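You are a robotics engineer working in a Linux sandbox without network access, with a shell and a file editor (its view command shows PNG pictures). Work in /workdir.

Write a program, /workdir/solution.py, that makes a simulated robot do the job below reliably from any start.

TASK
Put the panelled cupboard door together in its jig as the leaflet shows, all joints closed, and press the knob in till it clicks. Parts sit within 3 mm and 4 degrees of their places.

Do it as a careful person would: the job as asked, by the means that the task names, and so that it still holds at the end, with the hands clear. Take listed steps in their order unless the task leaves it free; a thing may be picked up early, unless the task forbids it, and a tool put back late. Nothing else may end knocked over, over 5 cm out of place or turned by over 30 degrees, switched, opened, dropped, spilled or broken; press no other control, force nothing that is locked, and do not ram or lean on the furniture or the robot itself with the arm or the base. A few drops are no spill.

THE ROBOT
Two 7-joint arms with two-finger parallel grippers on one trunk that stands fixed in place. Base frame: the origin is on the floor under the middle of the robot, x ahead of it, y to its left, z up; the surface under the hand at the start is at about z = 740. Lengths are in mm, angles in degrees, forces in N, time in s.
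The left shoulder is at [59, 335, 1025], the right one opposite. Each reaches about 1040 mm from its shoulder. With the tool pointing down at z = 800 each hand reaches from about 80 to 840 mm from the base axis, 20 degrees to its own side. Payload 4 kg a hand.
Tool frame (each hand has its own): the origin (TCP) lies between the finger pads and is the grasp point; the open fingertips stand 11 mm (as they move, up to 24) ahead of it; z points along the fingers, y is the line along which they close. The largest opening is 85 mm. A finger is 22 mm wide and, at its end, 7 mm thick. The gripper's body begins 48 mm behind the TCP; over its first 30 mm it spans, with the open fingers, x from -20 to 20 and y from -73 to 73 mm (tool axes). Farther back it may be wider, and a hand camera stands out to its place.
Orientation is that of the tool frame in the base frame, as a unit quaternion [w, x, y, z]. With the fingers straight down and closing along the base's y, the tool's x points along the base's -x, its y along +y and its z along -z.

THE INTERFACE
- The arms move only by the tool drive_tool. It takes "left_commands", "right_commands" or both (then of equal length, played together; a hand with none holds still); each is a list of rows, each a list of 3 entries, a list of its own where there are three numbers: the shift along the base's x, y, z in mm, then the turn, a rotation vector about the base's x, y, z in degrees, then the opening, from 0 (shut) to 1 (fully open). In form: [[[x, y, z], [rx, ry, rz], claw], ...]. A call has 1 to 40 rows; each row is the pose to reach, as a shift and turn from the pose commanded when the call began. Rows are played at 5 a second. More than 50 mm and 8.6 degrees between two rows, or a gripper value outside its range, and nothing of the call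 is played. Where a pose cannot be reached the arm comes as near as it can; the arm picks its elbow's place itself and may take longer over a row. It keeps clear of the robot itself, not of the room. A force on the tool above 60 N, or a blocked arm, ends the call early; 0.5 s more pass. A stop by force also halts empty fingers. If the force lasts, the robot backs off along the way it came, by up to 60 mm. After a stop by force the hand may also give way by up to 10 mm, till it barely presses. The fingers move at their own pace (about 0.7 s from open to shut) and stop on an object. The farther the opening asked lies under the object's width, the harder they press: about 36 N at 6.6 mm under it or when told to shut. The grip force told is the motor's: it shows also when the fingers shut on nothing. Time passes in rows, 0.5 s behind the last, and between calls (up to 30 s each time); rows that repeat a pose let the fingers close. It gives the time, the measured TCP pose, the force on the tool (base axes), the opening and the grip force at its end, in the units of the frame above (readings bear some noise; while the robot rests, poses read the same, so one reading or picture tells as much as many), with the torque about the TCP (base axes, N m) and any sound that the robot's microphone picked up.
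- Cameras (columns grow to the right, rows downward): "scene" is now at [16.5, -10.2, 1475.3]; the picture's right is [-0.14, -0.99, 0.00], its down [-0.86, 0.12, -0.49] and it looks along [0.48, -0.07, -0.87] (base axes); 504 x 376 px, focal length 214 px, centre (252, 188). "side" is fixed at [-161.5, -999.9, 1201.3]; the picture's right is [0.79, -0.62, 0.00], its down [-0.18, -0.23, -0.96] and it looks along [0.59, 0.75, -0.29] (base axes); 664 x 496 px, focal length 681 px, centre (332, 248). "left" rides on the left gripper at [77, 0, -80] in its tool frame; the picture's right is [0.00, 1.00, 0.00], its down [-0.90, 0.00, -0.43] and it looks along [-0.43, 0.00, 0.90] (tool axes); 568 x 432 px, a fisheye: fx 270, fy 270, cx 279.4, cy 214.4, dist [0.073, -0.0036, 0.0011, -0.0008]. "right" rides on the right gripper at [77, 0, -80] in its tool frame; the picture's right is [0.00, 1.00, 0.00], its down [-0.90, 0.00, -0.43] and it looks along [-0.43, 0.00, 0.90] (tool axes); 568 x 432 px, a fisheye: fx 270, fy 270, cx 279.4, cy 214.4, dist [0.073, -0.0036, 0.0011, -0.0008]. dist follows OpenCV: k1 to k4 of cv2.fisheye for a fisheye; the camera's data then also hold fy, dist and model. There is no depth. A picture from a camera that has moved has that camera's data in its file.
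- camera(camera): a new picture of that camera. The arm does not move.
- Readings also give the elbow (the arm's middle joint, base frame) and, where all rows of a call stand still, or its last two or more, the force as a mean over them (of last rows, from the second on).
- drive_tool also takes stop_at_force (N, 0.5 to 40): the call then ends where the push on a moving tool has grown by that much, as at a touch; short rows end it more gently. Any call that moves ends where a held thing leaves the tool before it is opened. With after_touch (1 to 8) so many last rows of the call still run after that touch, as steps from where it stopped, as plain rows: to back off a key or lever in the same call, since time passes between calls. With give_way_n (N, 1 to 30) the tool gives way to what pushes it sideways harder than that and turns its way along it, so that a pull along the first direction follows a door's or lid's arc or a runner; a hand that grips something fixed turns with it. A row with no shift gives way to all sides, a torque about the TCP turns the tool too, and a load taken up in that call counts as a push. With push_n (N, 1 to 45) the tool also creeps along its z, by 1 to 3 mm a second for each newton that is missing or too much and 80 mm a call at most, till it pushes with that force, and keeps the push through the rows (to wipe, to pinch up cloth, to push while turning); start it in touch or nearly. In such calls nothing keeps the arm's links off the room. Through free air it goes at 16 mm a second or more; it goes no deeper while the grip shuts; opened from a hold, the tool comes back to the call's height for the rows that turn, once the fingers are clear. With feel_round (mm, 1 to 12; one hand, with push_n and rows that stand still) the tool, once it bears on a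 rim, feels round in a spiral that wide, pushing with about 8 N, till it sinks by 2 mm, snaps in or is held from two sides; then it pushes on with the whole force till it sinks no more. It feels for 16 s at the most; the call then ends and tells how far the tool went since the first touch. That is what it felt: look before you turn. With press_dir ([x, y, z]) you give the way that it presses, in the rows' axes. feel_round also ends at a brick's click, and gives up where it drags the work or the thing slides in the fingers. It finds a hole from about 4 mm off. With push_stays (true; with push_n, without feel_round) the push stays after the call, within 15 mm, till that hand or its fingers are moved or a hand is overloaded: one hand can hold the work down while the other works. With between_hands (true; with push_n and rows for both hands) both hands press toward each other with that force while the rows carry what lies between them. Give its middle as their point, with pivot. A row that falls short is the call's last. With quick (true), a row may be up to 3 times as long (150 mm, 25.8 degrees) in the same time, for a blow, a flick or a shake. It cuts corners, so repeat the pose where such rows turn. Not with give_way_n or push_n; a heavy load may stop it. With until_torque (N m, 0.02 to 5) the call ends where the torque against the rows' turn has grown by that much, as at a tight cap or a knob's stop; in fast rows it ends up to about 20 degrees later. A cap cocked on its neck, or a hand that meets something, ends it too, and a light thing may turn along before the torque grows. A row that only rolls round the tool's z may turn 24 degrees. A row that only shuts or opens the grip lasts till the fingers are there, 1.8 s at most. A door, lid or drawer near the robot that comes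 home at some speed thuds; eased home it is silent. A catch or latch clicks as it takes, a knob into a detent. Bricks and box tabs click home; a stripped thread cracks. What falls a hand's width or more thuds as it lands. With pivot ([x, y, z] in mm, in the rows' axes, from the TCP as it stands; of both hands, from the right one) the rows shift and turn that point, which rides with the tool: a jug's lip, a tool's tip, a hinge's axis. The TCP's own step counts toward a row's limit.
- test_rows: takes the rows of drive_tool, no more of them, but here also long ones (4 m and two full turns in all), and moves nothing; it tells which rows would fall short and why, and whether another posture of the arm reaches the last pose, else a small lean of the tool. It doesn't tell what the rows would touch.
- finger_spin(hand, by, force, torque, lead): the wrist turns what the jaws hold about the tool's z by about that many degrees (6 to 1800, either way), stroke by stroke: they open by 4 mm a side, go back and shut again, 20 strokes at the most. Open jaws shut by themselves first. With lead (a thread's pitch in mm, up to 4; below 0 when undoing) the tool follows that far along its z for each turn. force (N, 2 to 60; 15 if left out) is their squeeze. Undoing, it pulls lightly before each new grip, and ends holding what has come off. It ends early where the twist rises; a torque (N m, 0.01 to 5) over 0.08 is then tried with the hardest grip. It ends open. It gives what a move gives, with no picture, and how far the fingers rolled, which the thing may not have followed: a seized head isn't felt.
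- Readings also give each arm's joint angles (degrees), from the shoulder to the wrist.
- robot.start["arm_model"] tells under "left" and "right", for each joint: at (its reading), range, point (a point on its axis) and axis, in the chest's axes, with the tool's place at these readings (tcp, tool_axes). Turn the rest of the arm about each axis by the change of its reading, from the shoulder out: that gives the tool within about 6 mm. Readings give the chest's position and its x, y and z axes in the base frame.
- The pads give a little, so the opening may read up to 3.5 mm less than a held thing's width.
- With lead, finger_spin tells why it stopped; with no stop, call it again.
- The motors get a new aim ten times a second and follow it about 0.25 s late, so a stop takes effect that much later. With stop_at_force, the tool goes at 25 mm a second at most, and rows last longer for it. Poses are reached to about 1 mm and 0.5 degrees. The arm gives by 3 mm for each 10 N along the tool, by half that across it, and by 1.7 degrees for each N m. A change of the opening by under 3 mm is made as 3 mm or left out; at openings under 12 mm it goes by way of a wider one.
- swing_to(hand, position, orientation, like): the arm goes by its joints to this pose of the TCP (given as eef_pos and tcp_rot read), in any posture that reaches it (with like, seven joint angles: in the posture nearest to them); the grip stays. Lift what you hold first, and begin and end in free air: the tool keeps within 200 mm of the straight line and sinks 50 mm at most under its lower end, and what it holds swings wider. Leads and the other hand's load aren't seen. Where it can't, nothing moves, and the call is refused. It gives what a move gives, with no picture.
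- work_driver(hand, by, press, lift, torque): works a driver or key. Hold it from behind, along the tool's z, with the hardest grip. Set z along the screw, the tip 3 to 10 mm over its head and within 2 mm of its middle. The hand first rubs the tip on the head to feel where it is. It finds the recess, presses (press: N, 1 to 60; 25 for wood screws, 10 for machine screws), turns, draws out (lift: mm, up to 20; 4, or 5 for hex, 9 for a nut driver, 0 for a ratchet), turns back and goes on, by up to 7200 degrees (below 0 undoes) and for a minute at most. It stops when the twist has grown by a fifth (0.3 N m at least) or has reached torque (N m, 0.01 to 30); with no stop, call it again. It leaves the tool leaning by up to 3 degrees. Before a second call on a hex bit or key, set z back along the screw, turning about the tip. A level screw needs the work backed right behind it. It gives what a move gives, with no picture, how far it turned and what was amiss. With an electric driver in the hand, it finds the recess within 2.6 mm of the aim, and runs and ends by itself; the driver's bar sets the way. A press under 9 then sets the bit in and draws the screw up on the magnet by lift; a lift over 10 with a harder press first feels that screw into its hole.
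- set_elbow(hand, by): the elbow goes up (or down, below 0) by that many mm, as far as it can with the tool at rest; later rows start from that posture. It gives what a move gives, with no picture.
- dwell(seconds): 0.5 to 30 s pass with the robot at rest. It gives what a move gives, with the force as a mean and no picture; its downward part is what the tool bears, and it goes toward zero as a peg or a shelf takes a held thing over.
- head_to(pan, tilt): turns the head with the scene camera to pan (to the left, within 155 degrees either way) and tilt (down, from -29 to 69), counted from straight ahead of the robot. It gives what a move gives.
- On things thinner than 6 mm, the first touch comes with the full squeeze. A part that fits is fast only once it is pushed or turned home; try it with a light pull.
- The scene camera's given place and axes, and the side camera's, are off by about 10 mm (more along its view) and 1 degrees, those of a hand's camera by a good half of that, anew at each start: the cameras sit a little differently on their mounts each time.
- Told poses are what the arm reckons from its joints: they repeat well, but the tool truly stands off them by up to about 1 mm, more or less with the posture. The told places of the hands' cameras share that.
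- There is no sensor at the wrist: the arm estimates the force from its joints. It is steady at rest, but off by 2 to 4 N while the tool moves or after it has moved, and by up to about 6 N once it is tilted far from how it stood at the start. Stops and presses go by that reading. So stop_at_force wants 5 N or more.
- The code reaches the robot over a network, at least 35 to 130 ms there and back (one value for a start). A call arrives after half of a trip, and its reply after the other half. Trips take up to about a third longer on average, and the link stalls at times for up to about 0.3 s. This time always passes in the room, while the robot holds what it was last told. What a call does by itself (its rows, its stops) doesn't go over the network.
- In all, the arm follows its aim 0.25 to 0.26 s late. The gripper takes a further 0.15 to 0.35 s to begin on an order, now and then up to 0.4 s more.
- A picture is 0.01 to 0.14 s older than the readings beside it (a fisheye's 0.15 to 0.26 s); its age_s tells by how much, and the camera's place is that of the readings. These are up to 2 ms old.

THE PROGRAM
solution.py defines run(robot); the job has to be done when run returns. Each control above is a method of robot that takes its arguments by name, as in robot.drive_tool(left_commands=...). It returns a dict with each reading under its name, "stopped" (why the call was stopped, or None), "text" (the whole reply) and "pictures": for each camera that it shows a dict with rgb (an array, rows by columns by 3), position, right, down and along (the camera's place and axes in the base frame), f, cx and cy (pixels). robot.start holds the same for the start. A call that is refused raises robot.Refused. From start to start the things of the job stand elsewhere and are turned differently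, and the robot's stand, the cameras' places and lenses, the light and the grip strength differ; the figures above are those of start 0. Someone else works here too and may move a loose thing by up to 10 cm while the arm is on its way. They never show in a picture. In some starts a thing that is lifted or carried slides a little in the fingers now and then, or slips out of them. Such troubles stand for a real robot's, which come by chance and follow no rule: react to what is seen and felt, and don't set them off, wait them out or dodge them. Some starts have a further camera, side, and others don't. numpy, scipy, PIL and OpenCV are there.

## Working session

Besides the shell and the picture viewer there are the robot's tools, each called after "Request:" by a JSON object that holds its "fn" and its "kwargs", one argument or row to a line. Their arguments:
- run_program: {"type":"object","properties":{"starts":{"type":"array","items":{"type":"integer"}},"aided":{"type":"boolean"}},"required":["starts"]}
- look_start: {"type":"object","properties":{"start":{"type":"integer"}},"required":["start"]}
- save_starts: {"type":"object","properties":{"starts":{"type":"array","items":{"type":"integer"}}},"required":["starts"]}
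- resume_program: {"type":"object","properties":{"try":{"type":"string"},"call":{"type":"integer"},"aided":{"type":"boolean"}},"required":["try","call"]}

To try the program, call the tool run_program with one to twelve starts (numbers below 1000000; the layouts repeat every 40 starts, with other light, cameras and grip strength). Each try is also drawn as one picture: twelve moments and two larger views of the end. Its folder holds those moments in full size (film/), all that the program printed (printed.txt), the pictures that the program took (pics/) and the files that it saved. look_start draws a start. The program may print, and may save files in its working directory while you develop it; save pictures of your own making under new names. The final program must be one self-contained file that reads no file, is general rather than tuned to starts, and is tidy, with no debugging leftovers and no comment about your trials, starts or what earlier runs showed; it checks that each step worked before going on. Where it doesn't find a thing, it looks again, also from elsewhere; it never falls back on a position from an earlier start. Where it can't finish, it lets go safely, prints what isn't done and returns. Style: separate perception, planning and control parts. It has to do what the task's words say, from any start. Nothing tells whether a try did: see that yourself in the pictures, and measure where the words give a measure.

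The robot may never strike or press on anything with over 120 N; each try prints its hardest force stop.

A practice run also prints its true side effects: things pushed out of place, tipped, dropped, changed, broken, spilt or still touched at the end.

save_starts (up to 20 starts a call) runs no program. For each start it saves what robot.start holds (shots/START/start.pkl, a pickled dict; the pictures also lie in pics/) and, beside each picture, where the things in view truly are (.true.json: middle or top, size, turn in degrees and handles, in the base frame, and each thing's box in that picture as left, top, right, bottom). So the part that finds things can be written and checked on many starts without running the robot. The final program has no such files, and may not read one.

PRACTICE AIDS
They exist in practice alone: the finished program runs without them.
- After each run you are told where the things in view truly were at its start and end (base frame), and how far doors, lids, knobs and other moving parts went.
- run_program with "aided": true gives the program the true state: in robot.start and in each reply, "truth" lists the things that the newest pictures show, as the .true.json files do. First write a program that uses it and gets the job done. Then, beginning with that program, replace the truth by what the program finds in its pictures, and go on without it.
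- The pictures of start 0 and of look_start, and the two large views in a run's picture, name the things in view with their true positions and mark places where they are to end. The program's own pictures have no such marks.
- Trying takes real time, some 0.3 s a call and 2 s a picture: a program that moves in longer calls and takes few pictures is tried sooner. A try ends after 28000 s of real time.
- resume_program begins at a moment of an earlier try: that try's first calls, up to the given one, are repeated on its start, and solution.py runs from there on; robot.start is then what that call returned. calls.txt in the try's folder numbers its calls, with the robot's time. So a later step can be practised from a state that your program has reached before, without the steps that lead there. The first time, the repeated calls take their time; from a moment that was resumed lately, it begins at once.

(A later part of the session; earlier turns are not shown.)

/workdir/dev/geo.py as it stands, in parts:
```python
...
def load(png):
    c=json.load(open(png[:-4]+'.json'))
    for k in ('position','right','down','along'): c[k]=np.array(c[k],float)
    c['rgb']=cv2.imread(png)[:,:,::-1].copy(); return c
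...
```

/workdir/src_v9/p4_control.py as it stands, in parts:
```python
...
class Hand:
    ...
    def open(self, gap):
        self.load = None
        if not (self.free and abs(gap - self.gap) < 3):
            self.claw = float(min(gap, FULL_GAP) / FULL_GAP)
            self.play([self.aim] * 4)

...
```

View /workdir/runs/036_start214/film.png

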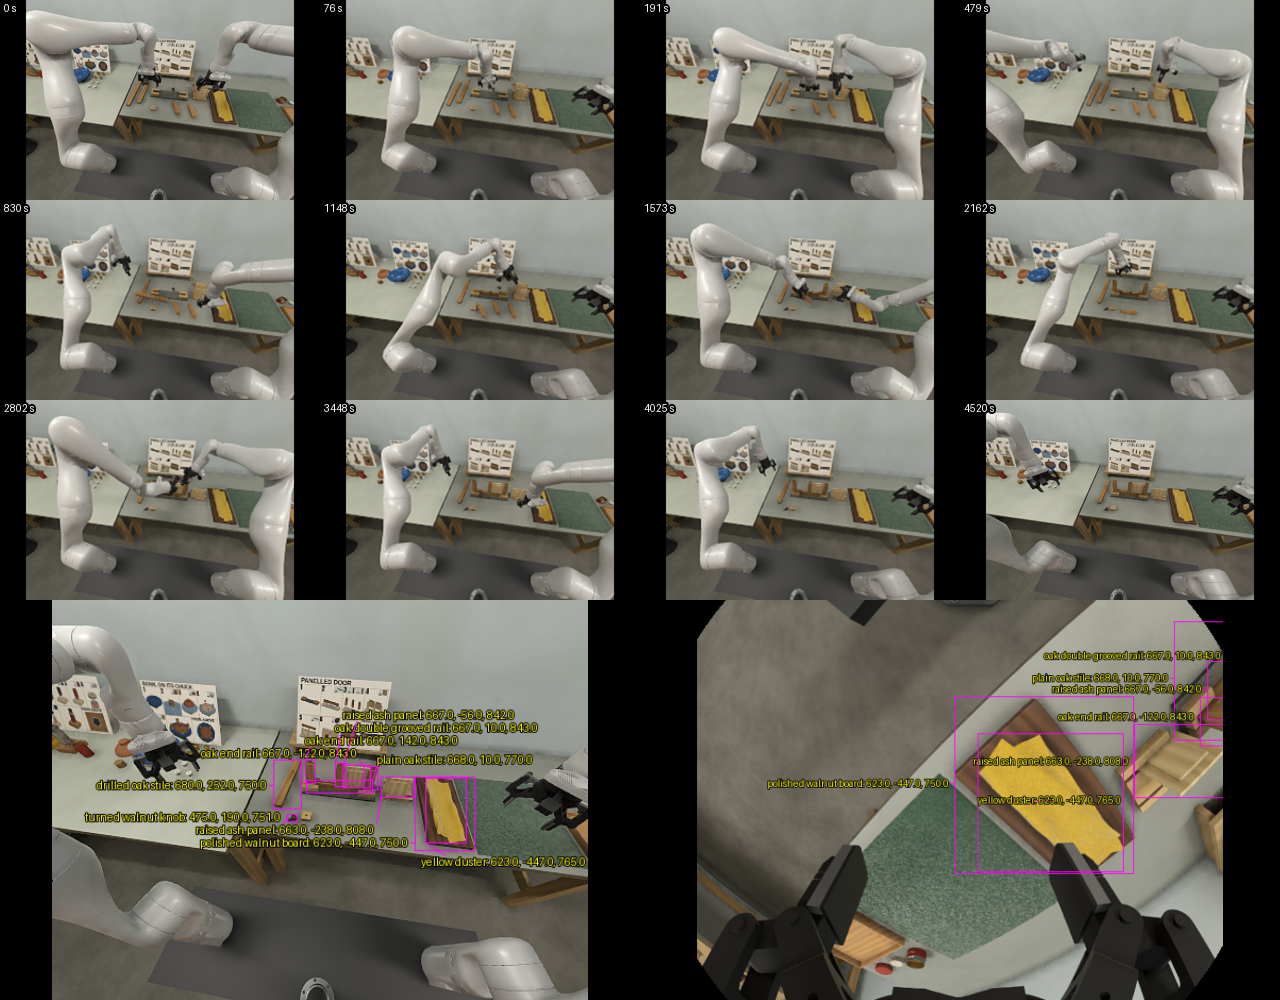

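```bash
cd /workdir; ls runs/036_start214/pics | head -8; cat runs/036_start214/pics/$(ls runs/036_start214/pics | grep json | sed -n 5p); echo; cat runs/036_start214/printed.txt | head -5; python - <<'EOF'
L=[l.split() for l in open('/workdir/runs/036_start214/calls.txt')]
s=''
for l in L[:1500]:
    n=int(l[0])
    if n%100==1: s+='\n%d(%s): '%(n,l[1])
    s+={'swing_to':'S','dwell':'.','camera':'C','test_rows':'t','drive_tool':'D'}[l[3]]
print(s)
EOF
```

```text
000_left.json
000_left.png
000_right.json
000_right.png
000_scene.json
000_scene.png
000_side.json
000_side.png
{"position": [379.9, 370.9, 1110.3], "right": [-0.4203, 0.9074, 0.0022], "down": [0.8187, 0.3782, 0.4321], "along": [0.3912, 0.1835, -0.9018], "f": 270.0, "cx": 279.4, "cy": 214.4, "fy": 270.0, "dist": [0.073, -0.0036, 0.0011, -0.0008], "model": "fisheye", "age_s": 0.246}
Looking again, since the plain stile slipped out of the left hand.
Looking again, since the knob slipped out of the right hand.
Looking again, since the right hand did not get through (stopped (right hand): the force on the tool passed its limit at 71 N (the readings are from after the stop); the commanded pose is now the measured one).
Looking again, since the right hand did not get through (stopped (right hand): the force on the tool passed its limit at 66 N (the readings are from after the stop); the commanded pose is now the measured one).
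Looking again, since no panel can be taken.

1(3.1): SS.CS.CS.CS.CSS.CS.CS.CS.CS.CSStD.CtDS.CS.CSSSS.CSS.CSStD.CtDSS.CS.CStD.CtDSSSS.CS.CS.CSS.CSS.CSSSSS
101(186.8): S.CS.CtDSSSS.CSSSSSSS.CStD.CtDSSSS.CS.CS.CSStD.CtDSSS.CSSSSSStD.CtDS.CS.CSSSStD.CtDSS.CStD.CtDS.CS.C
201(398.4): SSStD.CSSSStD.CtDSSStDStD.CSStD.CtDSStDS.CS.CSS.CDSt.CDDDDDSS.DtDSSSSDS.CS.CS.CS.CSS.CS.CS.CS.CStD.C
301(585.4): tDStD.CtDStD.CtDStD.CtDSStD.CS.CSSSSStD.CtDS.CS.CSSSStDS.CSSSStD.CtDStD.CtDSSSStDStD.CtDSSSSStD.CtDS
401(780.1): .CSSSS.CStD.CtDSSStD.CtDStD.CtDSS.CStD.CtDSStD.CSS.CDSSSt.CDDDDDtDS.CDSStD.CCDDDDDSStD.CDSSStD.CD.CC
501(966.6): DDDDDD.CCtDDSStD.CDDDDDtDSStDDDD.CDSSSt.CDDDDDtDSStDS.DtDDS.CS.CS.CS.CSS.CS.CS.CS.CStD.CtDSStD.CtDS.
601(1116.8): CS.CSSSSStD.CSSSStD.CtDStD.CtDSSSStDStD.CtDSSSSStD.CtDS.CSSSS.CStD.CtDSSStD.CtDStD.CtDSS.CStD.CtDSSt
701(1319.8): D.CDSSSSSt.CDDDDDSStDDDD.CDtDSSSt.CDDDDDSStD.CDSStD.CD.CCDDDDDD.CCtDDSSt.CDDDDDSStD.CtDDSSStD.CD.CCD
801(1477.3): DDDD.CCDSt.CDDDDDtDSSSStDDDD.CDSSSt.CDDDDDtDSStD.CDSStDSSStDDDD.CSStDDS.CS.CS.CS.CSS.CS.CS.CS.CS.CSS
901(1644.8): SSSStD.CtDS.CS.CSStD.CS.CtDSS.CSStD.CStD.CtDSSSStD.CtDSStD.CtDStD.CtDStD.CtDSSSStDSStD.CtDSSStD.CtDS
1001(1823.7): SS.CStD.CtDSSStD.CtDStD.CtDSSS.CStD.CtDSStD.CStD.CtDSStD.CtDSS.CS.CSStDSStD.CDSSt.CDDDDDSStD.CSStDSS
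1101(2005.4): StDDDD.CSStDDS.CS.CS.CS.CSS.CS.CS.CS.CS.CSSSS.CS.CS.CSStD.CtDSStD.CtDStD.CtDStD.CtDSSSSStD.CtDS.CSSS
1201(2178.8): .CStD.CtDSSStD.CtDStD.CtDSSS.CStD.CtDSStD.CDSSSt.CDDDDDSStD.CSStD.CD.CCDDDDDD.CCtDSSSSSSSStDDS.CS.CS
1301(2345.9): .CS.CSS.CS.CS.CS.CStDD.CtDDSSSStD.CtDStD.CtDS.CStD.CtDSStD.CtDSSSS.CS.CS.CSStD.CS.CtDSS.CSStD.CtDSSt
1401(2508.0): D.CtDSSSStD.CStD.CtDS.CSS.CS.CStD.CtDSStD.CtDStD.CtDStD.CtDSSSStDStD.CtDSSStD.CtDSSS.CStD.CtDSSStD.C
```

```bash
cd /workdir; ls runs/036_start214/pics | tail -4; cat > /tmp/pv.py <<'EOF'
import sys,glob,json,cv2,numpy as np
run,a,b=sys.argv[1],int(sys.argv[2]),int(sys.argv[3]); step=int(sys.argv[4]) if len(sys.argv)>4 else 1
L=[l.split() for l in open(f'/workdir/runs/{run}/calls.txt')]
cams=[int(l[0]) for l in L if l[3]=='camera']
files=sorted(f for f in glob.glob(f'/workdir/runs/{run}/pics/*.png') if not f.split('/')[-1].startswith('000_'))
files.sort(key=lambda f:int(f.split('/')[-1].split('_')[0]))
print(len(cams),len(files),files[:2])
ims=[]
for n,f in [(n,f) for n,f in zip(cams,files) if a<=n<=b][::step]:
    im=cv2.resize(cv2.imread(f),(426,324)); j=json.load(open(f[:-3]+'json'))
    cv2.putText(im,'%d %s'%(n,f.split('_')[-1][0]),(5,20),0,0.7,(0,0,255),2); ims.append(im); print(n,f.split('/')[-1],j['position'],j['along'])
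while len(ims)%4: ims.append(np.zeros_like(ims[0]))
cv2.imwrite('/tmp/o.png',np.vstack([np.hstack(ims[i:i+4]) for i in range(0,len(ims),4)]))
EOF
python /tmp/pv.py 036_start214 800 900
```

```text
988_left.json
988_left.png
994_left.json
994_left.png
416 416 ['/workdir/runs/036_start214/pics/005_left.png', '/workdir/runs/036_start214/pics/009_left.png']
806 866_right.png [493.3, -121.7, 856.7] [0.9969, -0.0004, -0.0781]
807 867_left.png [536.4, 39.2, 886.1] [0.6212, -0.6001, -0.504]
812 873_right.png [413.8, -220.2, 864.2] [0.808, 0.1692, -0.5644]
830 891_right.png [357.1, -48.3, 851.4] [0.754, 0.3419, -0.5609]
837 898_left.png [484.9, 10.0, 942.1] [-0.2876, -0.1655, -0.9433]
850 911_left.png [540.4, 11.4, 890.6] [0.9443, 0.0024, -0.3292]
865 927_left.png [478.4, 51.7, 919.0] [0.0019, -0.332, -0.9433]
873 935_left.png [380.6, 371.2, 1110.5] [0.387, 0.1815, -0.9041]
876 938_left.png [620.8, 330.5, 1079.8] [0.466, 0.1853, -0.8652]
879 941_left.png [600.2, 60.7, 1075.0] [0.5696, 0.1832, -0.8013]
882 944_left.png [370.5, 91.6, 1110.2] [0.3893, 0.1788, -0.9036]
886 948_right.png [380.9, -370.6, 1109.1] [0.3888, -0.1796, -0.9037]
889 951_right.png [620.4, -329.9, 1079.4] [0.4673, -0.1804, -0.8656]
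892 954_right.png [600.6, -59.8, 1074.6] [0.5675, -0.1862, -0.8021]
895 957_right.png [370.6, -90.3, 1109.1] [0.3898, -0.183, -0.9025]
898 960_right.png [463.2, -264.3, 963.8] [0.808, -0.0248, -0.5888]
```

View /tmp/o.png

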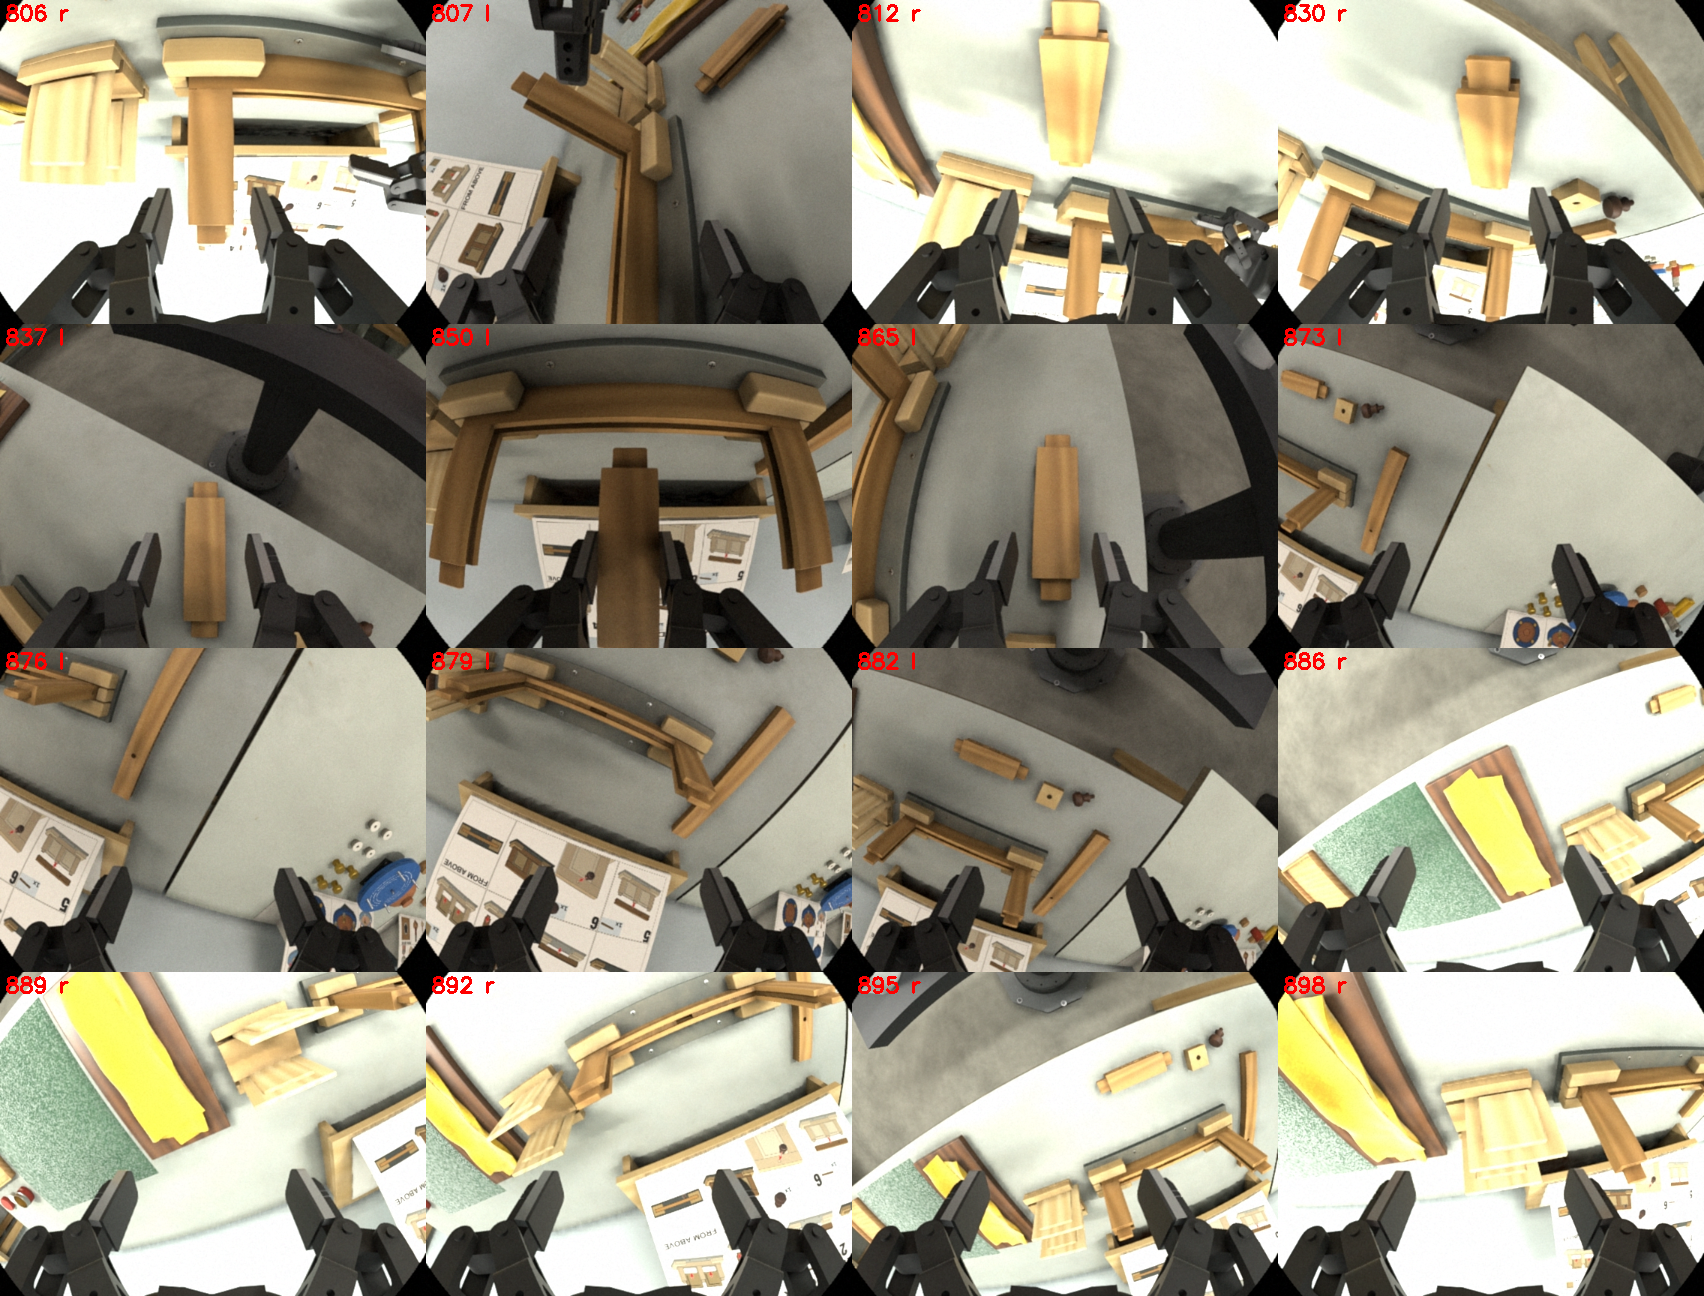

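```bash
cd /workdir; sed -n 1,330p src/p2_perception.py
```

```text
# =============================================================================
# Perception
# =============================================================================

class Lens:
    """What is learnt about one hand camera: how it sits on its mount, and its colour cast."""

    def __init__(self):
        self.mount = np.zeros(6)
        self.gains = np.ones(3, np.float32)


class View:
    """One picture of a hand camera, with the hands that stood in it."""

    def __init__(self, picture, lens, hands):
        self.lens, self.hands = lens, hands
        self.raw = np.asarray(picture["rgb"])
        self.told = frame(picture["right"], picture["along"], picture["position"])
        self.focal = np.array([picture["f"], picture.get("fy", picture["f"])], float)
        self.centre = np.array([picture["cx"], picture["cy"]], float)
        self.dist = np.array(picture["dist"], float)
        self.offset = np.zeros(6)

    @property
    def T(self):
        return self.told @ twist(self.lens.mount) @ twist(self.offset)

    def colours(self, blur=0.6):
        return cv2.GaussianBlur(self.raw.astype(np.float32) * self.lens.gains, (0, 0), blur)

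    def pixels(self, local):
        """Where points, given in the camera's frame, show in the fisheye picture."""
        radius = np.hypot(local[..., 0], local[..., 1]) + 1e-9
        angle = np.arctan2(radius, local[..., 2])
        bent = angle * np.polyval(np.r_[self.dist[::-1], 1], np.minimum(angle, 1.4) ** 2)
        return self.centre + self.focal * local[..., :2] * (bent / radius)[..., None]

    def project(self, points):
        return self.pixels(apply(inv(self.T), points))

    def covers(self, pixels, border=5):
        height, width = self.raw.shape[:2]
        inside = (pixels > border).all(-1) & (pixels < (width - border, height - border)).all(-1)
        return inside & (np.linalg.norm((pixels - self.centre) / self.focal, axis=-1) < 1.12)

    def sees(self, points, bodies=(), own=None):
        """Which points are in the picture with neither a hand nor one of the bodies before them."""
        seen = self.covers(self.project(points))
        for body in list(self.hands) + list(bodies):
            margin = 2.5 if body.kind == "hand" else 0.0 if body is own else 0.4
            seen[seen] = ~hidden(points[seen], self.T[:3, 3], body, margin)
        return seen


def hidden(points, eye, body, margin):
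    """Which points lie behind the body as seen from the eye."""
    to_body = inv(body.T)
    points, eye = apply(to_body, points), apply(to_body, eye)
    rays = points - eye
    nearest = eye + rays * np.clip(-(rays @ eye) / (rays * rays).sum(1), 0, 1)[:, None]
    open_rays = np.flatnonzero(np.linalg.norm(nearest, axis=1) < body.shape.radius + 2 * margin)
    result = np.zeros(len(points), bool)
    for solid in body.shape.solids:
        if not len(open_rays):
            break
        behind = solid.hides(points[open_rays], eye, margin)
        result[open_rays[behind]] = True
        open_rays = open_rays[~behind]
    return result


def lookup(image, pixels):
    """The image's values at pixel places of any array shape."""
    flat = pixels.reshape(-1, 2).astype(np.float32)
    padded = np.pad(flat, ((0, -len(flat) % 1024), (0, 0))).reshape(-1, 1024, 2)
    values = cv2.remap(image, padded, None, cv2.INTER_LINEAR, borderMode=cv2.BORDER_REPLICATE)
    return values.reshape((-1,) + image.shape[2:])[:len(flat)].reshape(pixels.shape[:-1] + image.shape[2:])


def warmth(rgb):
    """0 on the grey bench, 1 on any wood."""
    return np.clip(((rgb[..., 0] - rgb[..., 2]) / (rgb.sum(-1) + 24) - 0.04) / 0.11, 0, 1)


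PALE = 0.4  # the warmth of ash in full light


def redness(rgb):
    """Hue of a warm colour: about 0.2 for yellow, 0.5 for oak and ash, 0.8 for walnut."""
    return (rgb[..., 0] - rgb[..., 1]) / np.maximum(rgb[..., 0] - rgb[..., 2], 6)


# ---- Fitting the models' edges to pictures ----------------------------------

class Free:
    """Bodies that a fit may move as one, with their spread along and about a frame's axes."""

    def __init__(self, bodies, spread, axes=None):
        self.bodies = [bodies] if isinstance(bodies, Body) else list(bodies)
        self.axes = shift(self.bodies[0].position) if axes is None else axes
        self.spread = np.array(spread, float)
        self.starts = [body.T for body in self.bodies]
        self.value = np.zeros(6)
        self.match = self.proof = self.count = 0
        self.error = self.spread

    def set(self, value):
        self.value = value
        motion = self.axes @ twist(value) @ inv(self.axes)
        for body, start in zip(self.bodies, self.starts):
            body.T = motion @ start


def on_bench(place, yaw):
    """The spread of a thing that can only slide and turn on the bench."""
    return place, place, 0.01, 0.003, 0.003, yaw


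class Edges:
    """The visible edge points of one body in one view, and how the picture changes across them."""

    STEP = 0.5

    def __init__(self, view, colours, body, scene, reach):
        shape, to_camera = body.shape, inv(view.T)
        sight = unit(apply(inv(body.T), view.T[:3, 3]) - shape.points)
        facing = np.sort([(shape.left * sight).sum(1), (shape.right * sight).sum(1)], axis=0)
        outline = facing[0] < 0
        pick = np.flatnonzero((facing[1] > 0) & (outline | shape.creases & (facing[0] > 0.12)))
        outward = unit(shape.left + shape.right)
        probes = apply(body.T, shape.points[pick] + 0.15 * outward[pick])
        pick = pick[view.sees(probes, [b for b in scene if b is not body] + [body], body)]
        self.points, self.outline = apply(body.T, shape.points[pick]), outline[pick]
        self.local = apply(to_camera, self.points)
        self.rotation = to_camera[:3, :3]
        self.pixels = view.pixels(self.local)
        slope = np.stack([view.pixels(self.local + 0.1 * axis) - self.pixels for axis in np.eye(3)], -1) / 0.1
        turned_axes = (self.rotation @ body.T[:3, :3]).T
        tangents = np.einsum("nij,nj->ni", slope, shape.tangents[pick] @ turned_axes)
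        self.weight = np.clip(np.linalg.norm(tangents, axis=1) / 1.2, 0.05, 1)
        tangents = unit(tangents)
        normals = tangents[:, ::-1] * (1, -1)
        away = np.einsum("nij,nj->ni", slope, outward[pick] @ turned_axes)
        self.normals = normals * np.where((normals * away).sum(1) < 0, -1, 1)[:, None]
        self.gradient = np.einsum("ni,nij->nj", self.normals, slope)
        self.offsets = np.arange(-reach, reach + 0.01, self.STEP)
        self.strength = np.zeros((0, len(self.offsets)))
        if len(pick):
            self.measure(colours, tangents, PALE if body.kind == "panel" else 1.0)

    def measure(self, colours, tangents, full_warmth):
        offsets = np.r_[self.offsets[0] - self.STEP, self.offsets, self.offsets[-1] + self.STEP]
        places = (self.pixels[:, None, None] + offsets[None, :, None, None] * self.normals[:, None, None]
                  + np.arange(-2, 3)[None, None, :, None] * tangents[:, None, None])
        rgb = lookup(colours, places).mean(2)
        grey, tint, warm = rgb.mean(-1), rgb[..., 0] - rgb[..., 2], np.minimum(warmth(rgb) / full_warmth, 1)
        change = np.hypot(grey[:, 2:] - grey[:, :-2], tint[:, 2:] - tint[:, :-2])
        self.strength = change / (ndimage.uniform_filter1d(grey, 9, axis=1)[:, 1:-1] + 25)
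        self.leaves_wood = (warm[:, :-2] - warm[:, 2:]) * self.outline[:, None]

    def by_body(self, free):
        """Pixels that each point moves along its normal for each of the body's six freedoms."""
        gradient = self.gradient @ self.rotation @ free.axes[:3, :3]
        arm = apply(inv(free.axes), self.points) - free.value[:3]
        return np.hstack([gradient, np.radians(np.cross(arm, gradient))])

    def by_camera(self):
        return -np.hstack([self.gradient, np.radians(np.cross(self.local, self.gradient))])

    def evidence(self):
        """How much each place along each normal looks like the edge that is sought."""
        return np.minimum(self.strength / 0.10, 1) + np.clip(self.leaves_wood / 0.25, -0.7, 1)

    def peaks(self):
        """Sub-pixel places and strengths of the edges along each normal."""
        before, here, after = self.strength[:, :-2], self.strength[:, 1:-1], self.strength[:, 2:]
        is_peak = (here > before) & (here >= after) & (here > 0.022) & (self.leaves_wood[:, 1:-1] > -0.12)
        places = self.offsets[1:-1] + self.STEP * 0.5 * (before - after) / np.minimum(before - 2 * here + after, -1e-9)
        return np.where(is_peak, places, 99.0), np.where(is_peak, np.minimum(here / 0.08, 1.5), 0.0)


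def say(slopes, weights, spread):
    """Each edge point's share in fixing a pose; the few that alone fix some freedom count most."""
    scaled = slopes * spread
    leverage = weights * np.einsum("ni,ij,nj->n", scaled, np.linalg.inv(scaled.T @ (scaled * weights[:, None]) + np.eye(6)), scaled)
    return 0.6 * leverage / (leverage.sum() + 1e-9) + 0.4 * weights / (weights.sum() + 1e-9)


def best_move(edge_sets, slopes, spread, reach):
    """Search widely for the motion that lays the most edge points on edges of the pictures."""
    slopes = np.concatenate(slopes)
    if len(slopes) < 8:
        return np.zeros(6)
    shares = say(slopes, np.concatenate([e.weight for e in edge_sets]), spread)
    drawn = np.searchsorted(np.cumsum(shares), np.linspace(0.001, 0.999, 500))
    evidence, slopes = np.concatenate([e.evidence() for e in edge_sets]).astype(np.float32)[drawn], slopes[drawn]
    rows, random = np.arange(len(slopes)), np.random.default_rng(0)
    best = np.zeros((1, 6))
    for scale, blur in ((1.0, 2.0), (0.4, 1.4), (0.16, 0.9), (0.06, 0.5)):
        soft = np.pad(ndimage.gaussian_filter1d(evidence, blur / Edges.STEP, axis=1), ((0, 0), (1, 1)))
        tried = np.repeat(best, 2400 // len(best), axis=0)
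        tried = np.concatenate([best, tried + random.normal(size=tried.shape) * spread * scale])
        columns = np.clip(np.rint((tried @ slopes.T + reach) / Edges.STEP) + 1, 0, soft.shape[1] - 1)
        score = soft[rows, columns.astype(int)].mean(1) * (1 - 0.008 * ((tried / spread) ** 2).sum(1))
        best = tried[np.argsort(-score)[:24]]
    return best[0]


def search(views, free, scene, reach=16, scale=1.0):
    """Bring a body from a rough pose near enough for a fit."""
    sets = [Edges(view, view.colours(), body, scene, reach) for view in views for body in free.bodies]
    sets = [e for e in sets if len(e.points)]
    if sets:
        free.set(free.value + best_move(sets, [e.by_body(free) for e in sets], free.spread * scale, reach))


def search_camera(view, bodies, scene, spread, reach=16):
    """Move a view's camera so that the bodies lie on their edges."""
    sets = [e for e in (Edges(view, view.colours(), body, scene, reach) for body in bodies) if len(e.points)]
    if sets:
        view.offset = view.offset + best_move(sets, [e.by_camera() for e in sets], np.array(spread), reach)


ARM_SPREAD = np.array([0.5, 0.5, 0.5, 0.12, 0.12, 0.12])
MOUNT_SPREAD = np.array([6.0, 6.0, 9.0, 1.0, 1.0, 1.0])


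def fit(views, frees, scene, lenses=(), windows=(2.5, 1.5, 1.0)):
    """Adjust bodies, camera places and perhaps camera mounts till models and pictures agree.

    Each free body learns the number of its edge points, the share of them that found an edge
    (plainly as match, by their say as proof), and the likely error of its pose.
    """
    spreads = np.concatenate([f.spread for f in frees] + [ARM_SPREAD] * len(views) + [MOUNT_SPREAD] * len(lenses))
    colours = [view.colours() for view in views]
    for window in windows:
        slopes, places, strengths, weights, owners, scales = [], [], [], [], [], []
        for v, view in enumerate(views):
            for f, free in enumerate(frees):
                for body in free.bodies:
                    edges = Edges(view, colours[v], body, scene, np.ceil(2 * window + 1))
                    if not len(edges.points):
                        continue
                    slope = np.zeros((len(edges.points), len(spreads) // 6, 6))
                    slope[:, f], slope[:, len(frees) + v] = edges.by_body(free), edges.by_camera()
                    if view.lens in lenses:
                        slope[:, len(frees) + len(views) + lenses.index(view.lens)] = edges.by_camera()
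                    place, strength = edges.peaks()
                    slopes.append(slope.reshape(len(slope), -1))
                    places.append(place)
                    strengths.append(strength)
                    weights.append(edges.weight * np.where(edges.outline, 1.0, 0.5))
                    owners.append(np.full(len(slope), f))
                    scales.append(np.linalg.norm(edges.gradient, axis=1))
        if not slopes:
            return
        slopes, places, strengths, weights, owners, scales = map(
            np.concatenate, (slopes, places, strengths, weights, owners, scales))
        values = np.concatenate([f.value for f in frees] + [v.offset for v in views] + [c.mount for c in lenses])
        change, rows = np.zeros(len(values)), np.arange(len(slopes))
        for width in window * np.array([1.0, 0.8, 0.6, 0.5, 0.4]):
            misses = places - (slopes @ change)[:, None]
            chosen = (strengths / (1 + (misses / width) ** 2) ** 2).argmax(1)
            miss = misses[rows, chosen]
            trust = weights * np.minimum(strengths[rows, chosen], 1) / (1 + (miss / width) ** 2) ** 2 / 0.6 ** 2
            stiffness = slopes.T @ (slopes * trust[:, None]) + np.diag(spreads ** -2)
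            change += np.linalg.solve(stiffness, slopes.T @ (trust * miss) - (values + change) / spreads ** 2)
        values = (values + change).reshape(-1, 6)
        errors = np.sqrt(np.diag(np.linalg.inv(stiffness))).reshape(-1, 6)
        for f, free in enumerate(frees):
            free.set(values[f])
            mine = owners == f
            free.count, free.error = int(mine.sum()), errors[f]
            found = (np.abs(miss) < np.maximum(0.9, 0.6 * scales))[mine]
            free.match = float(found @ weights[mine] / (weights[mine].sum() + 1e-9))
            free.proof = float(found @ say(slopes[mine, 6 * f:6 * f + 6], weights[mine], free.spread))
        for view, value in zip(views, values[len(frees):]):
            view.offset = value
        for lens, value in zip(lenses, values[len(frees) + len(views):]):
            lens.mount = value


def refit(views, free, others, scene, scale=1.0):
    """Fit a body from where it is thought to be, then after a wide search, which has to prove clearly better."""
    fit(views, [free] + others, scene)
    proof, value = free.proof, free.value
    search(views, free, scene, 24, scale)
    fit(views, [free] + others, scene)
    if free.proof < proof + 0.04:
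        free.set(value)
        fit(views, [free] + others, scene, windows=(1.5, 1.0))


def register(views, free, others, scene):
    """A fit may have taken a neighbouring edge: fit anew from camera places found by search, and keep the better."""
    def agreement():
        return free.match + sum(f.match * f.count for f in others) / max(sum(f.count for f in others), 1)

    frees = [free] + others
    before, offsets, values = agreement(), [view.offset for view in views], [f.value for f in frees]
    for view in views:
        search_camera(view, [body for f in others for body in f.bodies], scene, 1.5 * ARM_SPREAD, 7)
    search(views, free, scene, 7, np.minimum(1, (0.8, 0.8, 0.8, 0.3, 0.3, 0.3) / free.spread))
    fit(views, frees, scene, windows=(1.5, 1.0))
    if agreement() < before + 0.03:
        for view, offset in zip(views, offsets):
            view.offset = offset
        for f, value in zip(frees, values):
            f.set(value)
        fit(views, frees, scene, windows=(1.0,))


# ---- Finding things on the bench ---------------------------------------------

CELL = 2.0
MAP_X, MAP_Y = np.arange(230, 1010, CELL), np.arange(-680, 640, CELL)


def level_points(height):
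    xs, ys = np.meshgrid(MAP_X, MAP_Y, indexing="ij")
    return np.stack([xs, ys, np.full(xs.shape, float(height))], -1)


def level_colours(view, height, bodies=()):
    """The picture laid on a level plane, and where it shows that plane."""
    points = level_points(height)
    coarse = points[::4, ::4]
```

```bash
cd /workdir; sed -n 330,716p src/p2_perception.py
```

```text
    coarse = points[::4, ::4]
    seen = view.sees(coarse.reshape(-1, 3), bodies).reshape(coarse.shape[:2])
    seen = ndimage.binary_erosion(seen, border_value=1).repeat(4, 0).repeat(4, 1)[:len(MAP_X), :len(MAP_Y)]
    steep = np.linalg.norm(points[..., :2] - view.T[:2, 3], axis=-1) < 1.9 * (view.T[2, 3] - height)
    return lookup(view.colours(0.8), view.project(points)), seen & steep


def balance(lens, views):
    """Set a camera's gains so that the bench, which fills most of its pictures, comes out grey."""
    samples = []
    for view in views:
        rgb, seen = level_colours(view, BENCH)
        samples.append(rgb[seen & (np.abs(MAP_Y) < 330) & (np.abs(MAP_X - 600) < 220)[:, None]])
    samples = np.concatenate(samples)
    cast = np.median(samples / (samples.mean(1, keepdims=True) + 1), axis=0)
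    lens.gains = (lens.gains * cast.mean() / cast).astype(np.float32)


class Slice:
    """What all views agree on at one height: wood shows only where it truly fills that level."""

    def __init__(self, views, height, bodies=()):
        layers = [level_colours(view, height, bodies) for view in views]
        rgb, seen = (np.array(part) for part in zip(*layers))
        self.seen = seen.any(0)
        warm = np.where(seen, warmth(rgb), 2.0)
        self.warm = np.where(self.seen, warm.min(0), 0).astype(np.float32)
        self.rgb = (rgb * seen[..., None]).sum(0) / np.maximum(seen.sum(0), 1)[..., None]
        hue = redness(self.rgb)
        self.oak = (self.warm * np.clip((0.20 - np.abs(hue - 0.46)) / 0.05, 0, 1)).astype(np.float32)
        self.walnut = (self.warm * np.clip((hue - 0.58) / 0.05, 0, 1)).astype(np.float32)


def stencil(rectangles, rim, yaw):
    """A kernel that scores 1 where the rectangles (xs, ys) are filled and their rim is empty."""
    size = int((max(np.hypot(np.abs(xs).max(), np.abs(ys).max()) for xs, ys in rectangles) + rim) / CELL) + 2
    grid = np.stack(np.meshgrid(*[np.arange(-size, size + 1) * CELL] * 2, indexing="ij"), -1)
    local = grid @ turn(Z, yaw)[:2, :2]
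    beyond = np.min([np.maximum(np.abs(local[..., 0] - np.mean(xs)) - np.ptp(xs) / 2,
                                np.abs(local[..., 1] - np.mean(ys)) - np.ptp(ys) / 2) for xs, ys in rectangles], 0)
    inner = np.clip(-beyond / CELL, 0, 1)
    outer = np.clip(beyond / CELL - 0.5, 0, 1) * (beyond < rim)
    return (inner / inner.sum() - outer / outer.sum()).astype(np.float32)


def best_matches(image, rectangles, yaws, count=1, rim=12.0, apart=25.0, least=0.4):
    """The places on a map that fit an outline best, as (score, pose on the floor)."""
    scores = np.array([cv2.filter2D(image, -1, stencil(rectangles, rim, yaw), borderType=cv2.BORDER_CONSTANT)
                       for yaw in yaws])
    best, found, places = scores.max(0), [], level_points(0)
    while len(found) < count and best.max() > least:
        cell = np.unravel_index(best.argmax(), best.shape)
        T = shift(places[cell]) @ turn(Z, yaws[scores[(slice(None), *cell)].argmax()])
        found.append((float(best[cell]), T))
        best[footprint(T, rectangles, apart)] = 0
    return found


def footprint(T, rectangles, margin):
    """The map's cells within a margin of rectangles that lie at this pose."""
    local = apply(inv(T), level_points(T[2, 3]))
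    return np.any([(np.abs(local[..., 0] - np.mean(xs)) < np.ptp(xs) / 2 + margin)
                   & (np.abs(local[..., 1] - np.mean(ys)) < np.ptp(ys) / 2 + margin) for xs, ys in rectangles], 0)


def outline(shape, first=0):
    return [((low[0], high[0]), (low[1], high[1])) for low, high in shape.boxes[first:]]


def find_jig(views):
    """A rough pose of the jig from views whose cameras are not yet calibrated."""
    layers = [level_colours(view, BENCH + JIG_TOP - 4) for view in views]
    wood = sum(warmth(rgb) * seen for rgb, seen in layers) / np.maximum(sum(seen for _, seen in layers), 1)
    found = best_matches(wood.astype(np.float32), outline(SHAPES["jig"], 1), np.arange(-24, 25, 3.0), rim=20, least=0.3)
    return Body("jig", shift(Z * BENCH) @ found[0][1]) if found else None


def calibrate(views, jig, lenses):
    """Learn the cameras' mounts and the jig's pose from views of the jig from many sides."""
    free = Free(jig, on_bench(8, 2))
    for spread in ([6, 6, 8, 0.7, 0.7, 1.5], [2, 2, 3, 0.3, 0.3, 0.5]):
        for view in views:
            search_camera(view, [jig], [jig], spread)
        fit(views, [free], [jig], lenses, (2.5,))
        for view in views:
            view.offset = np.zeros(6)
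    fit(views, [free], [jig], lenses)
    return free.match


FLAT = on_bench(3, 2.5)
RACKED = (1, 3, 0.1, 0.1, 1.2, 0.6)
SURE = 0.6
PRESENT = {"stile": 0.7, "rail": 0.7, "panel": 0.6, "knob": 0.6}


def nearest_views(views, body, things, count=6):
    """The views that show most of a body, and largest."""
    others = [thing for thing in things if thing is not body]
    points = apply(body.T, body.shape.skin[::len(body.shape.skin) // 24 + 1])
    worth = [view.sees(points, others).mean() / np.linalg.norm(view.T[:3, 3] - body.position) for view in views]
    return [views[k] for k in np.argsort(worth)[::-1][:count] if worth[k] > 0]


def locate(views, body, things, spread, axes=None, reach=16):
    """Fit a body to the views from a rough pose; gives the share of its edges that were found."""
    views = nearest_views(views, body, things)
    free = Free(body, spread, axes)
    if reach:
        search(views, free, things, reach)
    fit(views, [free], things)
    return free.match if free.count > 20 else 0.0


def looseness(part):
    """How far a part may be from where it was last seen, by the way it rests."""
    if part.kind == "knob":
        return 2, 2, 0.3, 2, 2, 5
    if np.abs(part.T[2, :3]).max() < 0.999:
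        return (2,) * 6
    return RACKED if part.kind == "panel" and abs(part.T[2, 2]) < 0.5 else FLAT


def presence(views, body, things):
    """How surely the views show a body at its pose: wood all over it, and edges round its outer outline."""
    others, filled, rimmed = [thing for thing in things if thing is not body], [], []
    for view in nearest_views(views, body, things):
        colours, eye = view.colours(), view.T[:3, 3]
        edges = Edges(view, colours, body, things, 4)
        inner = apply(body.T, body.shape.core)
        inner = inner[view.sees(inner, others)]
        if len(edges.points) and len(inner):
            outer = edges.outline & ~hidden(3 * edges.points - 2 * eye, eye, body, -0.7)
            slack = np.maximum(1.3, 1.1 * np.linalg.norm(edges.gradient, axis=1))
            rimmed.append(np.column_stack([np.abs(edges.peaks()[0]).min(1) < slack, edges.weight])[outer])
            filled.append(warmth(lookup(colours, view.project(inner))) > 0.12)
    if not filled:
        return 0.0
    found, weights = np.concatenate(rimmed).T
    return float(found @ weights / (weights.sum() + 3) * np.concatenate(filled).mean() ** 3)


def likeliest(views, guesses, things, least=SURE):
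    """Of several (body, spread, handicap) guesses, the body that fits best, if any does."""
    scored = [(locate(views, body, things, spread), handicap, body) for body, spread, handicap in guesses]
    scored = [(match - handicap, body) for match, handicap, body in scored if match > least]
    return max(scored, key=lambda pair: pair[0])[1] if scored else None


def find_furniture(views, scene):
    """Find the shelf behind the jig and the rack beside it."""
    shelf = Body("shelf", scene.jig.T @ shift((210, 30, 0)))
    locate(views, shelf, [scene.jig], on_bench(10, 1))
    scene.furniture = [shelf, obstacle("wall", shelf.T, (125, 210), span(900), (0, 900))]
    level = Slice(views, BENCH + RACK_TOP - 4)
    guesses = best_matches(level.oak, outline(SHAPES["rack"])[:1], np.arange(-20, 21, 5.0), count=3, least=0.3)
    for _, T in guesses:
        rack = Body("rack", shift(Z * BENCH) @ T)
        if locate(views, rack, scene.standing() + racked_panels(rack), on_bench(5, 2.5)) > SURE:
            scene.rack = rack
            return


def racked_panels(rack):
    return [Body("panel", rack.T @ frame(-Y, -X, (x, 0, RACK_FLOOR + PANEL_HEIGHT / 2))) for x in span(RACK_PITCH / 2)]


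def find_racked(views, panel, things):
    """The panel that stands in this one's slot of the rack, also some way along it; None if there is none."""
    guesses = [(panel.at(panel.T @ shift(along * X)), abs(along) / 400) for along in (0, -14, 14, -28, 28)]
    for guess, _ in guesses:
        locate(views, guess, things, RACKED)
    worth, best = max(((presence(views, guess, things) - handicap, guess) for guess, handicap in guesses), key=lambda pair: pair[0])
    return best if worth > PRESENT["panel"] else None


def bar_guesses(kind, T):
    """A bar whose outline is at T lies flat, or stands on its edge."""
    return [(Body(kind, shift(Z * (BENCH + THICKNESS / 2)) @ T), FLAT, 0.0),
            (Body(kind, shift(Z * (BENCH + WIDTH / 2)) @ T @ turn(X, 90)), FLAT, 0.05)]


def find_bars(views, image, kind, count, things):
    """Up to so many stiles or rails on a map of wood; what is found is wiped off the map."""
    found, shape = [], outline(SHAPES[kind])
    for _, T in best_matches(image, shape, np.arange(0, 180, 3.0), count + 2, apart=8, least=0.45):
        if len(found) == count:
            break
        bar = likeliest(views, bar_guesses(kind, T), things + found, 0.78)
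        if bar:
            found.append(bar)
            image[footprint(bar.T if abs(bar.T[2, 2]) > 0.7 else T, shape, 5)] = 0
    return found


KNOB_LYING = shift(Z * (BENCH + 14)) @ turn(Y, 14)


def knob_guesses(place):
    """A knob whose blot is at this place has its pin to some side, on the bench or on a ledge, or stands on its head."""
    centre = shift(np.r_[place[:2], 0])
    guesses = [(Body("knob", centre @ turn(Z, yaw) @ shift(-5 * X) @ KNOB_LYING @ turn(Y, -rise)), (3, 3, 1.5, 7, 7, 16), rise / 600)
               for yaw in range(0, 360, 45) for rise in (0, 28)]
    return guesses + [(Body("knob", centre @ shift(Z * (BENCH - HEAD_BACK)) @ turn(Y, -90)), (3, 3, 1, 3, 3, 1), 0.0)]


def blots(mask, least, most=np.inf):
    """The map's cells of each connected patch whose area lies between the bounds."""
    labels, count = ndimage.label(ndimage.binary_opening(mask))
    patches = [labels == k + 1 for k in range(count)]
    return sorted((p for p in patches if least < p.sum() * CELL ** 2 < most), key=np.sum, reverse=True)


def knob_places(level, unexplained):
    patches = blots((level.warm > 0.35) & unexplained, 160, 1500)
    patches = [p for p in patches if level.walnut[p].mean() > 0.5 * level.warm[p].mean()]
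    return [level_points(BENCH + 12)[patch].mean(0) for patch in patches]


def unexplained(scene, margin):
    """The part of the map, before the shelf's back, that no known thing covers."""
    free = np.broadcast_to((MAP_X < scene.jig.position[0] + 260)[:, None], (len(MAP_X), len(MAP_Y))).copy()
    for body in scene.things():
        for low, high in body.shape.boxes[body.kind == "jig":]:
            corners = apply(body.T, list(itertools.product(*zip(low, high))))
            if corners[:, 2].min() < BENCH + 30:
                free &= ~footprint(*floor_rectangle(corners), margin)
    return free


def floor_rectangle(points):
    """The smallest rectangle on the floor under the points, as a pose and an outline."""
    centre, size, angle = cv2.minAreaRect(points[:, :2].astype(np.float32))
    return shift((*centre, 0)) @ turn(Z, angle), [(span(size[0] / 2), span(size[1] / 2))]


def find_clutter(level, scene):
    """Boxes round everything coloured on the bench that is not a known thing."""
    clutter = []
    for patch in blots((level.warm > 0.3) & unexplained(scene, 9), 300):
        T, [(xs, ys)] = floor_rectangle(level_points(0)[patch])
        solids = [block(span(xs[1] + 1), span(ys[1] + 1), (0, 24))]
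        if min(xs[1], ys[1]) > 40:
            solids.append(block(span(xs[1] - 12), span(ys[1] - 12), (0, 48)))
        clutter.append(Body("clutter", shift(Z * BENCH) @ T, Shape(solids, has_edges=False)))
    return clutter


# ---- Finding a part that lies anyhow -----------------------------------------

VOXEL = 3.0


def edge_distances(rgb):
    """For each pixel, how many pixels away the nearest edge is."""
    scale = 1000 / 8 / (cv2.blur(rgb.mean(-1), (5, 5))[..., None] + 25)
    dx, dy = ((cv2.Sobel(rgb, -1, *order) * scale).astype(np.int16) for order in ((1, 0), (0, 1)))
    return cv2.distanceTransform(255 - cv2.Canny(dx, dy, 14, 28, L2gradient=True), cv2.DIST_L2, 5)


class Volume:
    """The space over the bench about a place: where all views leave room for wood, and where they show edges."""

    def __init__(self, views, place, radius, things, dark):
        counts = 3 * np.ceil(np.array([2 * radius, 2 * radius, 190]) / VOXEL / 3).astype(int)
        self.corner = np.r_[place[:2] - radius, BENCH - 1.5 * VOXEL]
        points = self.corner + VOXEL * np.moveaxis(np.indices(counts), 0, -1)
        witnesses, denials, edges = np.zeros((3, *counts), np.float32)
        for view in views:
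            coarse, pixels, rgb = points[1::3, 1::3, 1::3], view.project(points), view.colours(0.9)
            seen = view.sees(coarse.reshape(-1, 3)).reshape(coarse.shape[:3])
            seen = ndimage.binary_erosion(seen, border_value=1)
            seen[seen] = view.sees(coarse[seen] + Z * VOXEL, things)
            seen = seen.repeat(3, 0).repeat(3, 1).repeat(3, 2)
            wood = warmth(rgb) * np.clip((redness(rgb) - 0.56) / 0.06, 0, 1) if dark else warmth(rgb)
            size = np.linalg.norm(points - view.T[:3, 3], axis=-1) / view.focal[0]
            witnesses += seen
            denials += seen * np.clip(1 - 3.5 * lookup(cv2.dilate(wood, None), pixels), 0, 1)
            edges += seen * np.exp(-(lookup(edge_distances(rgb), pixels) * size / 2.2) ** 2)
        depth = np.min([outside(points, body) for body in things] + [points[..., 2] - BENCH], 0)
        self.room = np.where(depth < -1, -1, np.where(witnesses > 1, np.exp(-denials), 0.4)).astype(np.float32)
        self.fresh = (depth > 3) * (witnesses > 1) * ndimage.maximum_filter(self.room, 2)
        self.edges = self.fresh * (edges / (witnesses + 1)) ** 2

    def read(self, field, rotations, places, points):
        """The mean of a field over the points of a body, for each of many poses."""
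        cells = (rotations @ points.T + (places - self.corner)[..., None]) / VOXEL
        return ndimage.map_coordinates(field, cells.transpose(1, 0, 2), order=1).mean(1)

    def poses(self, shape, count=8):
        """The poses at which a shape lies best in the wood and on the edges, as (score, pose)."""
        random = np.random.default_rng(0)
        rims = shape.points[random.permutation(len(shape.points))[:70]]
        inner = shape.core[:40]
        weights = (self.fresh * ndimage.gaussian_filter(self.edges, 5)).ravel().astype(float) + 1e-12
        cells = random.choice(len(weights), 200000, p=weights / weights.sum())
        places = self.corner + VOXEL * np.column_stack(np.unravel_index(cells, self.room.shape))
        rotations = Rotation.random(len(cells), random).as_matrix()
        scores = self.read(self.room, rotations, places, inner[:16])
        for blur, step, kept in ((2.0, 8.0, 2500), (1.0, 4.0, 800), (0.4, 1.5, 250)):
            edges = ndimage.gaussian_filter(self.edges, blur) * (1 + blur) ** 1.5

            def score(rotations, places):
                return self.read(edges, rotations, places, rims) + 0.5 * self.read(self.room, rotations, places, inner)

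            best = np.argsort(-scores)[:kept]
            rotations, places = rotations[best], places[best]
            scores = score(rotations, places)
            for _ in range(40):
                steps = random.normal(size=(kept, 6)) * step * random.uniform(0.1, 1, (kept, 1))
                tried = Rotation.from_rotvec(steps[:, 3:] * 1.6 / shape.radius).as_matrix() @ rotations, places + steps[:, :3]
                new = score(*tried)
                better = new > scores
                rotations[better], places[better], scores[better] = tried[0][better], tried[1][better], new[better]
        found = []
        for k in np.argsort(-scores):
            T = pose(rotations[k], places[k])
            if len(found) < count and all(outside(apply(T, rims), Body("part", other, shape)).max() > 5 for _, other in found):
                found.append((float(scores[k]), T))
        return found


def outside(points, body):
    """How far the points lie outside a body's boxes; below zero they are within."""
    local = apply(inv(body.T), points)
    return np.min([np.maximum(low - local, local - high).max(-1) for low, high in body.shape.boxes], 0)


def find_stray(views, kind, place, things, fixtures):
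    """A part of this kind near a place, however it lies or leans; None if none is made out."""
    shape = SHAPES[kind]
    views = nearest_views(views, Body(kind, shift(np.r_[place[:2], BENCH + 40])), things, 12)
    found = []
    for score, T in Volume(views, place, shape.radius + 85, things + fixtures, kind == "knob").poses(shape):
        part = Body(kind, T)
        for spread in (4.0, 2.0):
            locate(views, part, things, (spread,) * 3 + (80 * spread / shape.radius,) * 3, reach=24)
        worth = presence(views, part, things)
        apart = all(outside(apply(part.T, shape.core), body).min() > -3 for body in things)
        if apart and worth > PRESENT[kind]:
            found.append((worth + 0.3 * score, part))
    return max(found, key=lambda pair: pair[0])[1] if found else None


# ---- Telling the parts apart -------------------------------------------------

def edge_face(bar, side, across):
    """Points on one of a bar's two long edges: stations along it by the given places across it."""
    reach = bar.shape.boxes[0, 1, 0] - 8
    grid = np.broadcast_arrays(np.linspace(-reach, reach, 24)[:, None], side * (WIDTH / 2 + 0.1), np.array(across)[None])
    return apply(bar.T, np.stack(grid, -1))


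def groove_sign(views, bar, side, things):
    """Whether an edge is grooved (1) or plain (-1); 0 where no view shows it well enough."""
    across = np.arange(-8, 8.1, 0.5)
    points, depth, in_full_view = edge_face(bar, side, across), 0.0, False
    for view in views:
        pixels = view.project(points)
        along, over = unit(np.gradient(pixels[:, 16], axis=0)), pixels[:, -1] - pixels[:, 0]
        tall = np.abs(over[:, 0] * along[:, 1] - over[:, 1] * along[:, 0])
        good = (tall > 12) & view.sees(points[:, ::8].reshape(-1, 3), things, bar).reshape(len(points), -1).all(1)
        if good.sum() >= 6:
            shade = np.log(lookup(view.colours(0.4), pixels[good]).mean((0, 2)) + 6)
            depth = max(depth, groove_depth(across, shade))
            in_full_view |= bool(good.sum() >= 12 and tall[good].mean() > 15)
    return 1 if depth > 0.3 else -1 if in_full_view and depth < 0.18 else 0


def groove_depth(across, shade):
    """How much darker the middle of an edge gets than the line between its lips."""
    lips = [shade[np.abs(across - place) <= 1].mean() for place in (-6, 6)]
    return float((np.interp(across, (-6, 6), lips) - shade)[np.abs(across) <= 3.5].max())


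def hole_sign(views, stile, things):
    """Whether the stile, if it lies so, shows its hole (1), plainly does not (-1), or that is unseen (0)."""
    angles = np.radians(np.arange(0, 360, 45))
    circle = np.column_stack([np.cos(angles), np.sin(angles), 0 * angles])
    points = apply(stile.T, HOLE_PLACE + 0.2 * Z + np.concatenate([1.2 * circle, 7.5 * circle]))
    shades = []
    for view in views:
        sight = view.T[:3, 3] - points.mean(0)
        if unit(sight) @ stile.T[:3, 2] > 0.5 and np.linalg.norm(sight) < 400 and view.sees(points, things, stile).all():
            grey = lookup(view.colours(0.4), view.project(points)).mean(1)
            shades.append(grey[:8].mean() / np.median(grey[8:]))
    return 0 if not shades else 1 if np.median(shades) < 0.75 else -1
```

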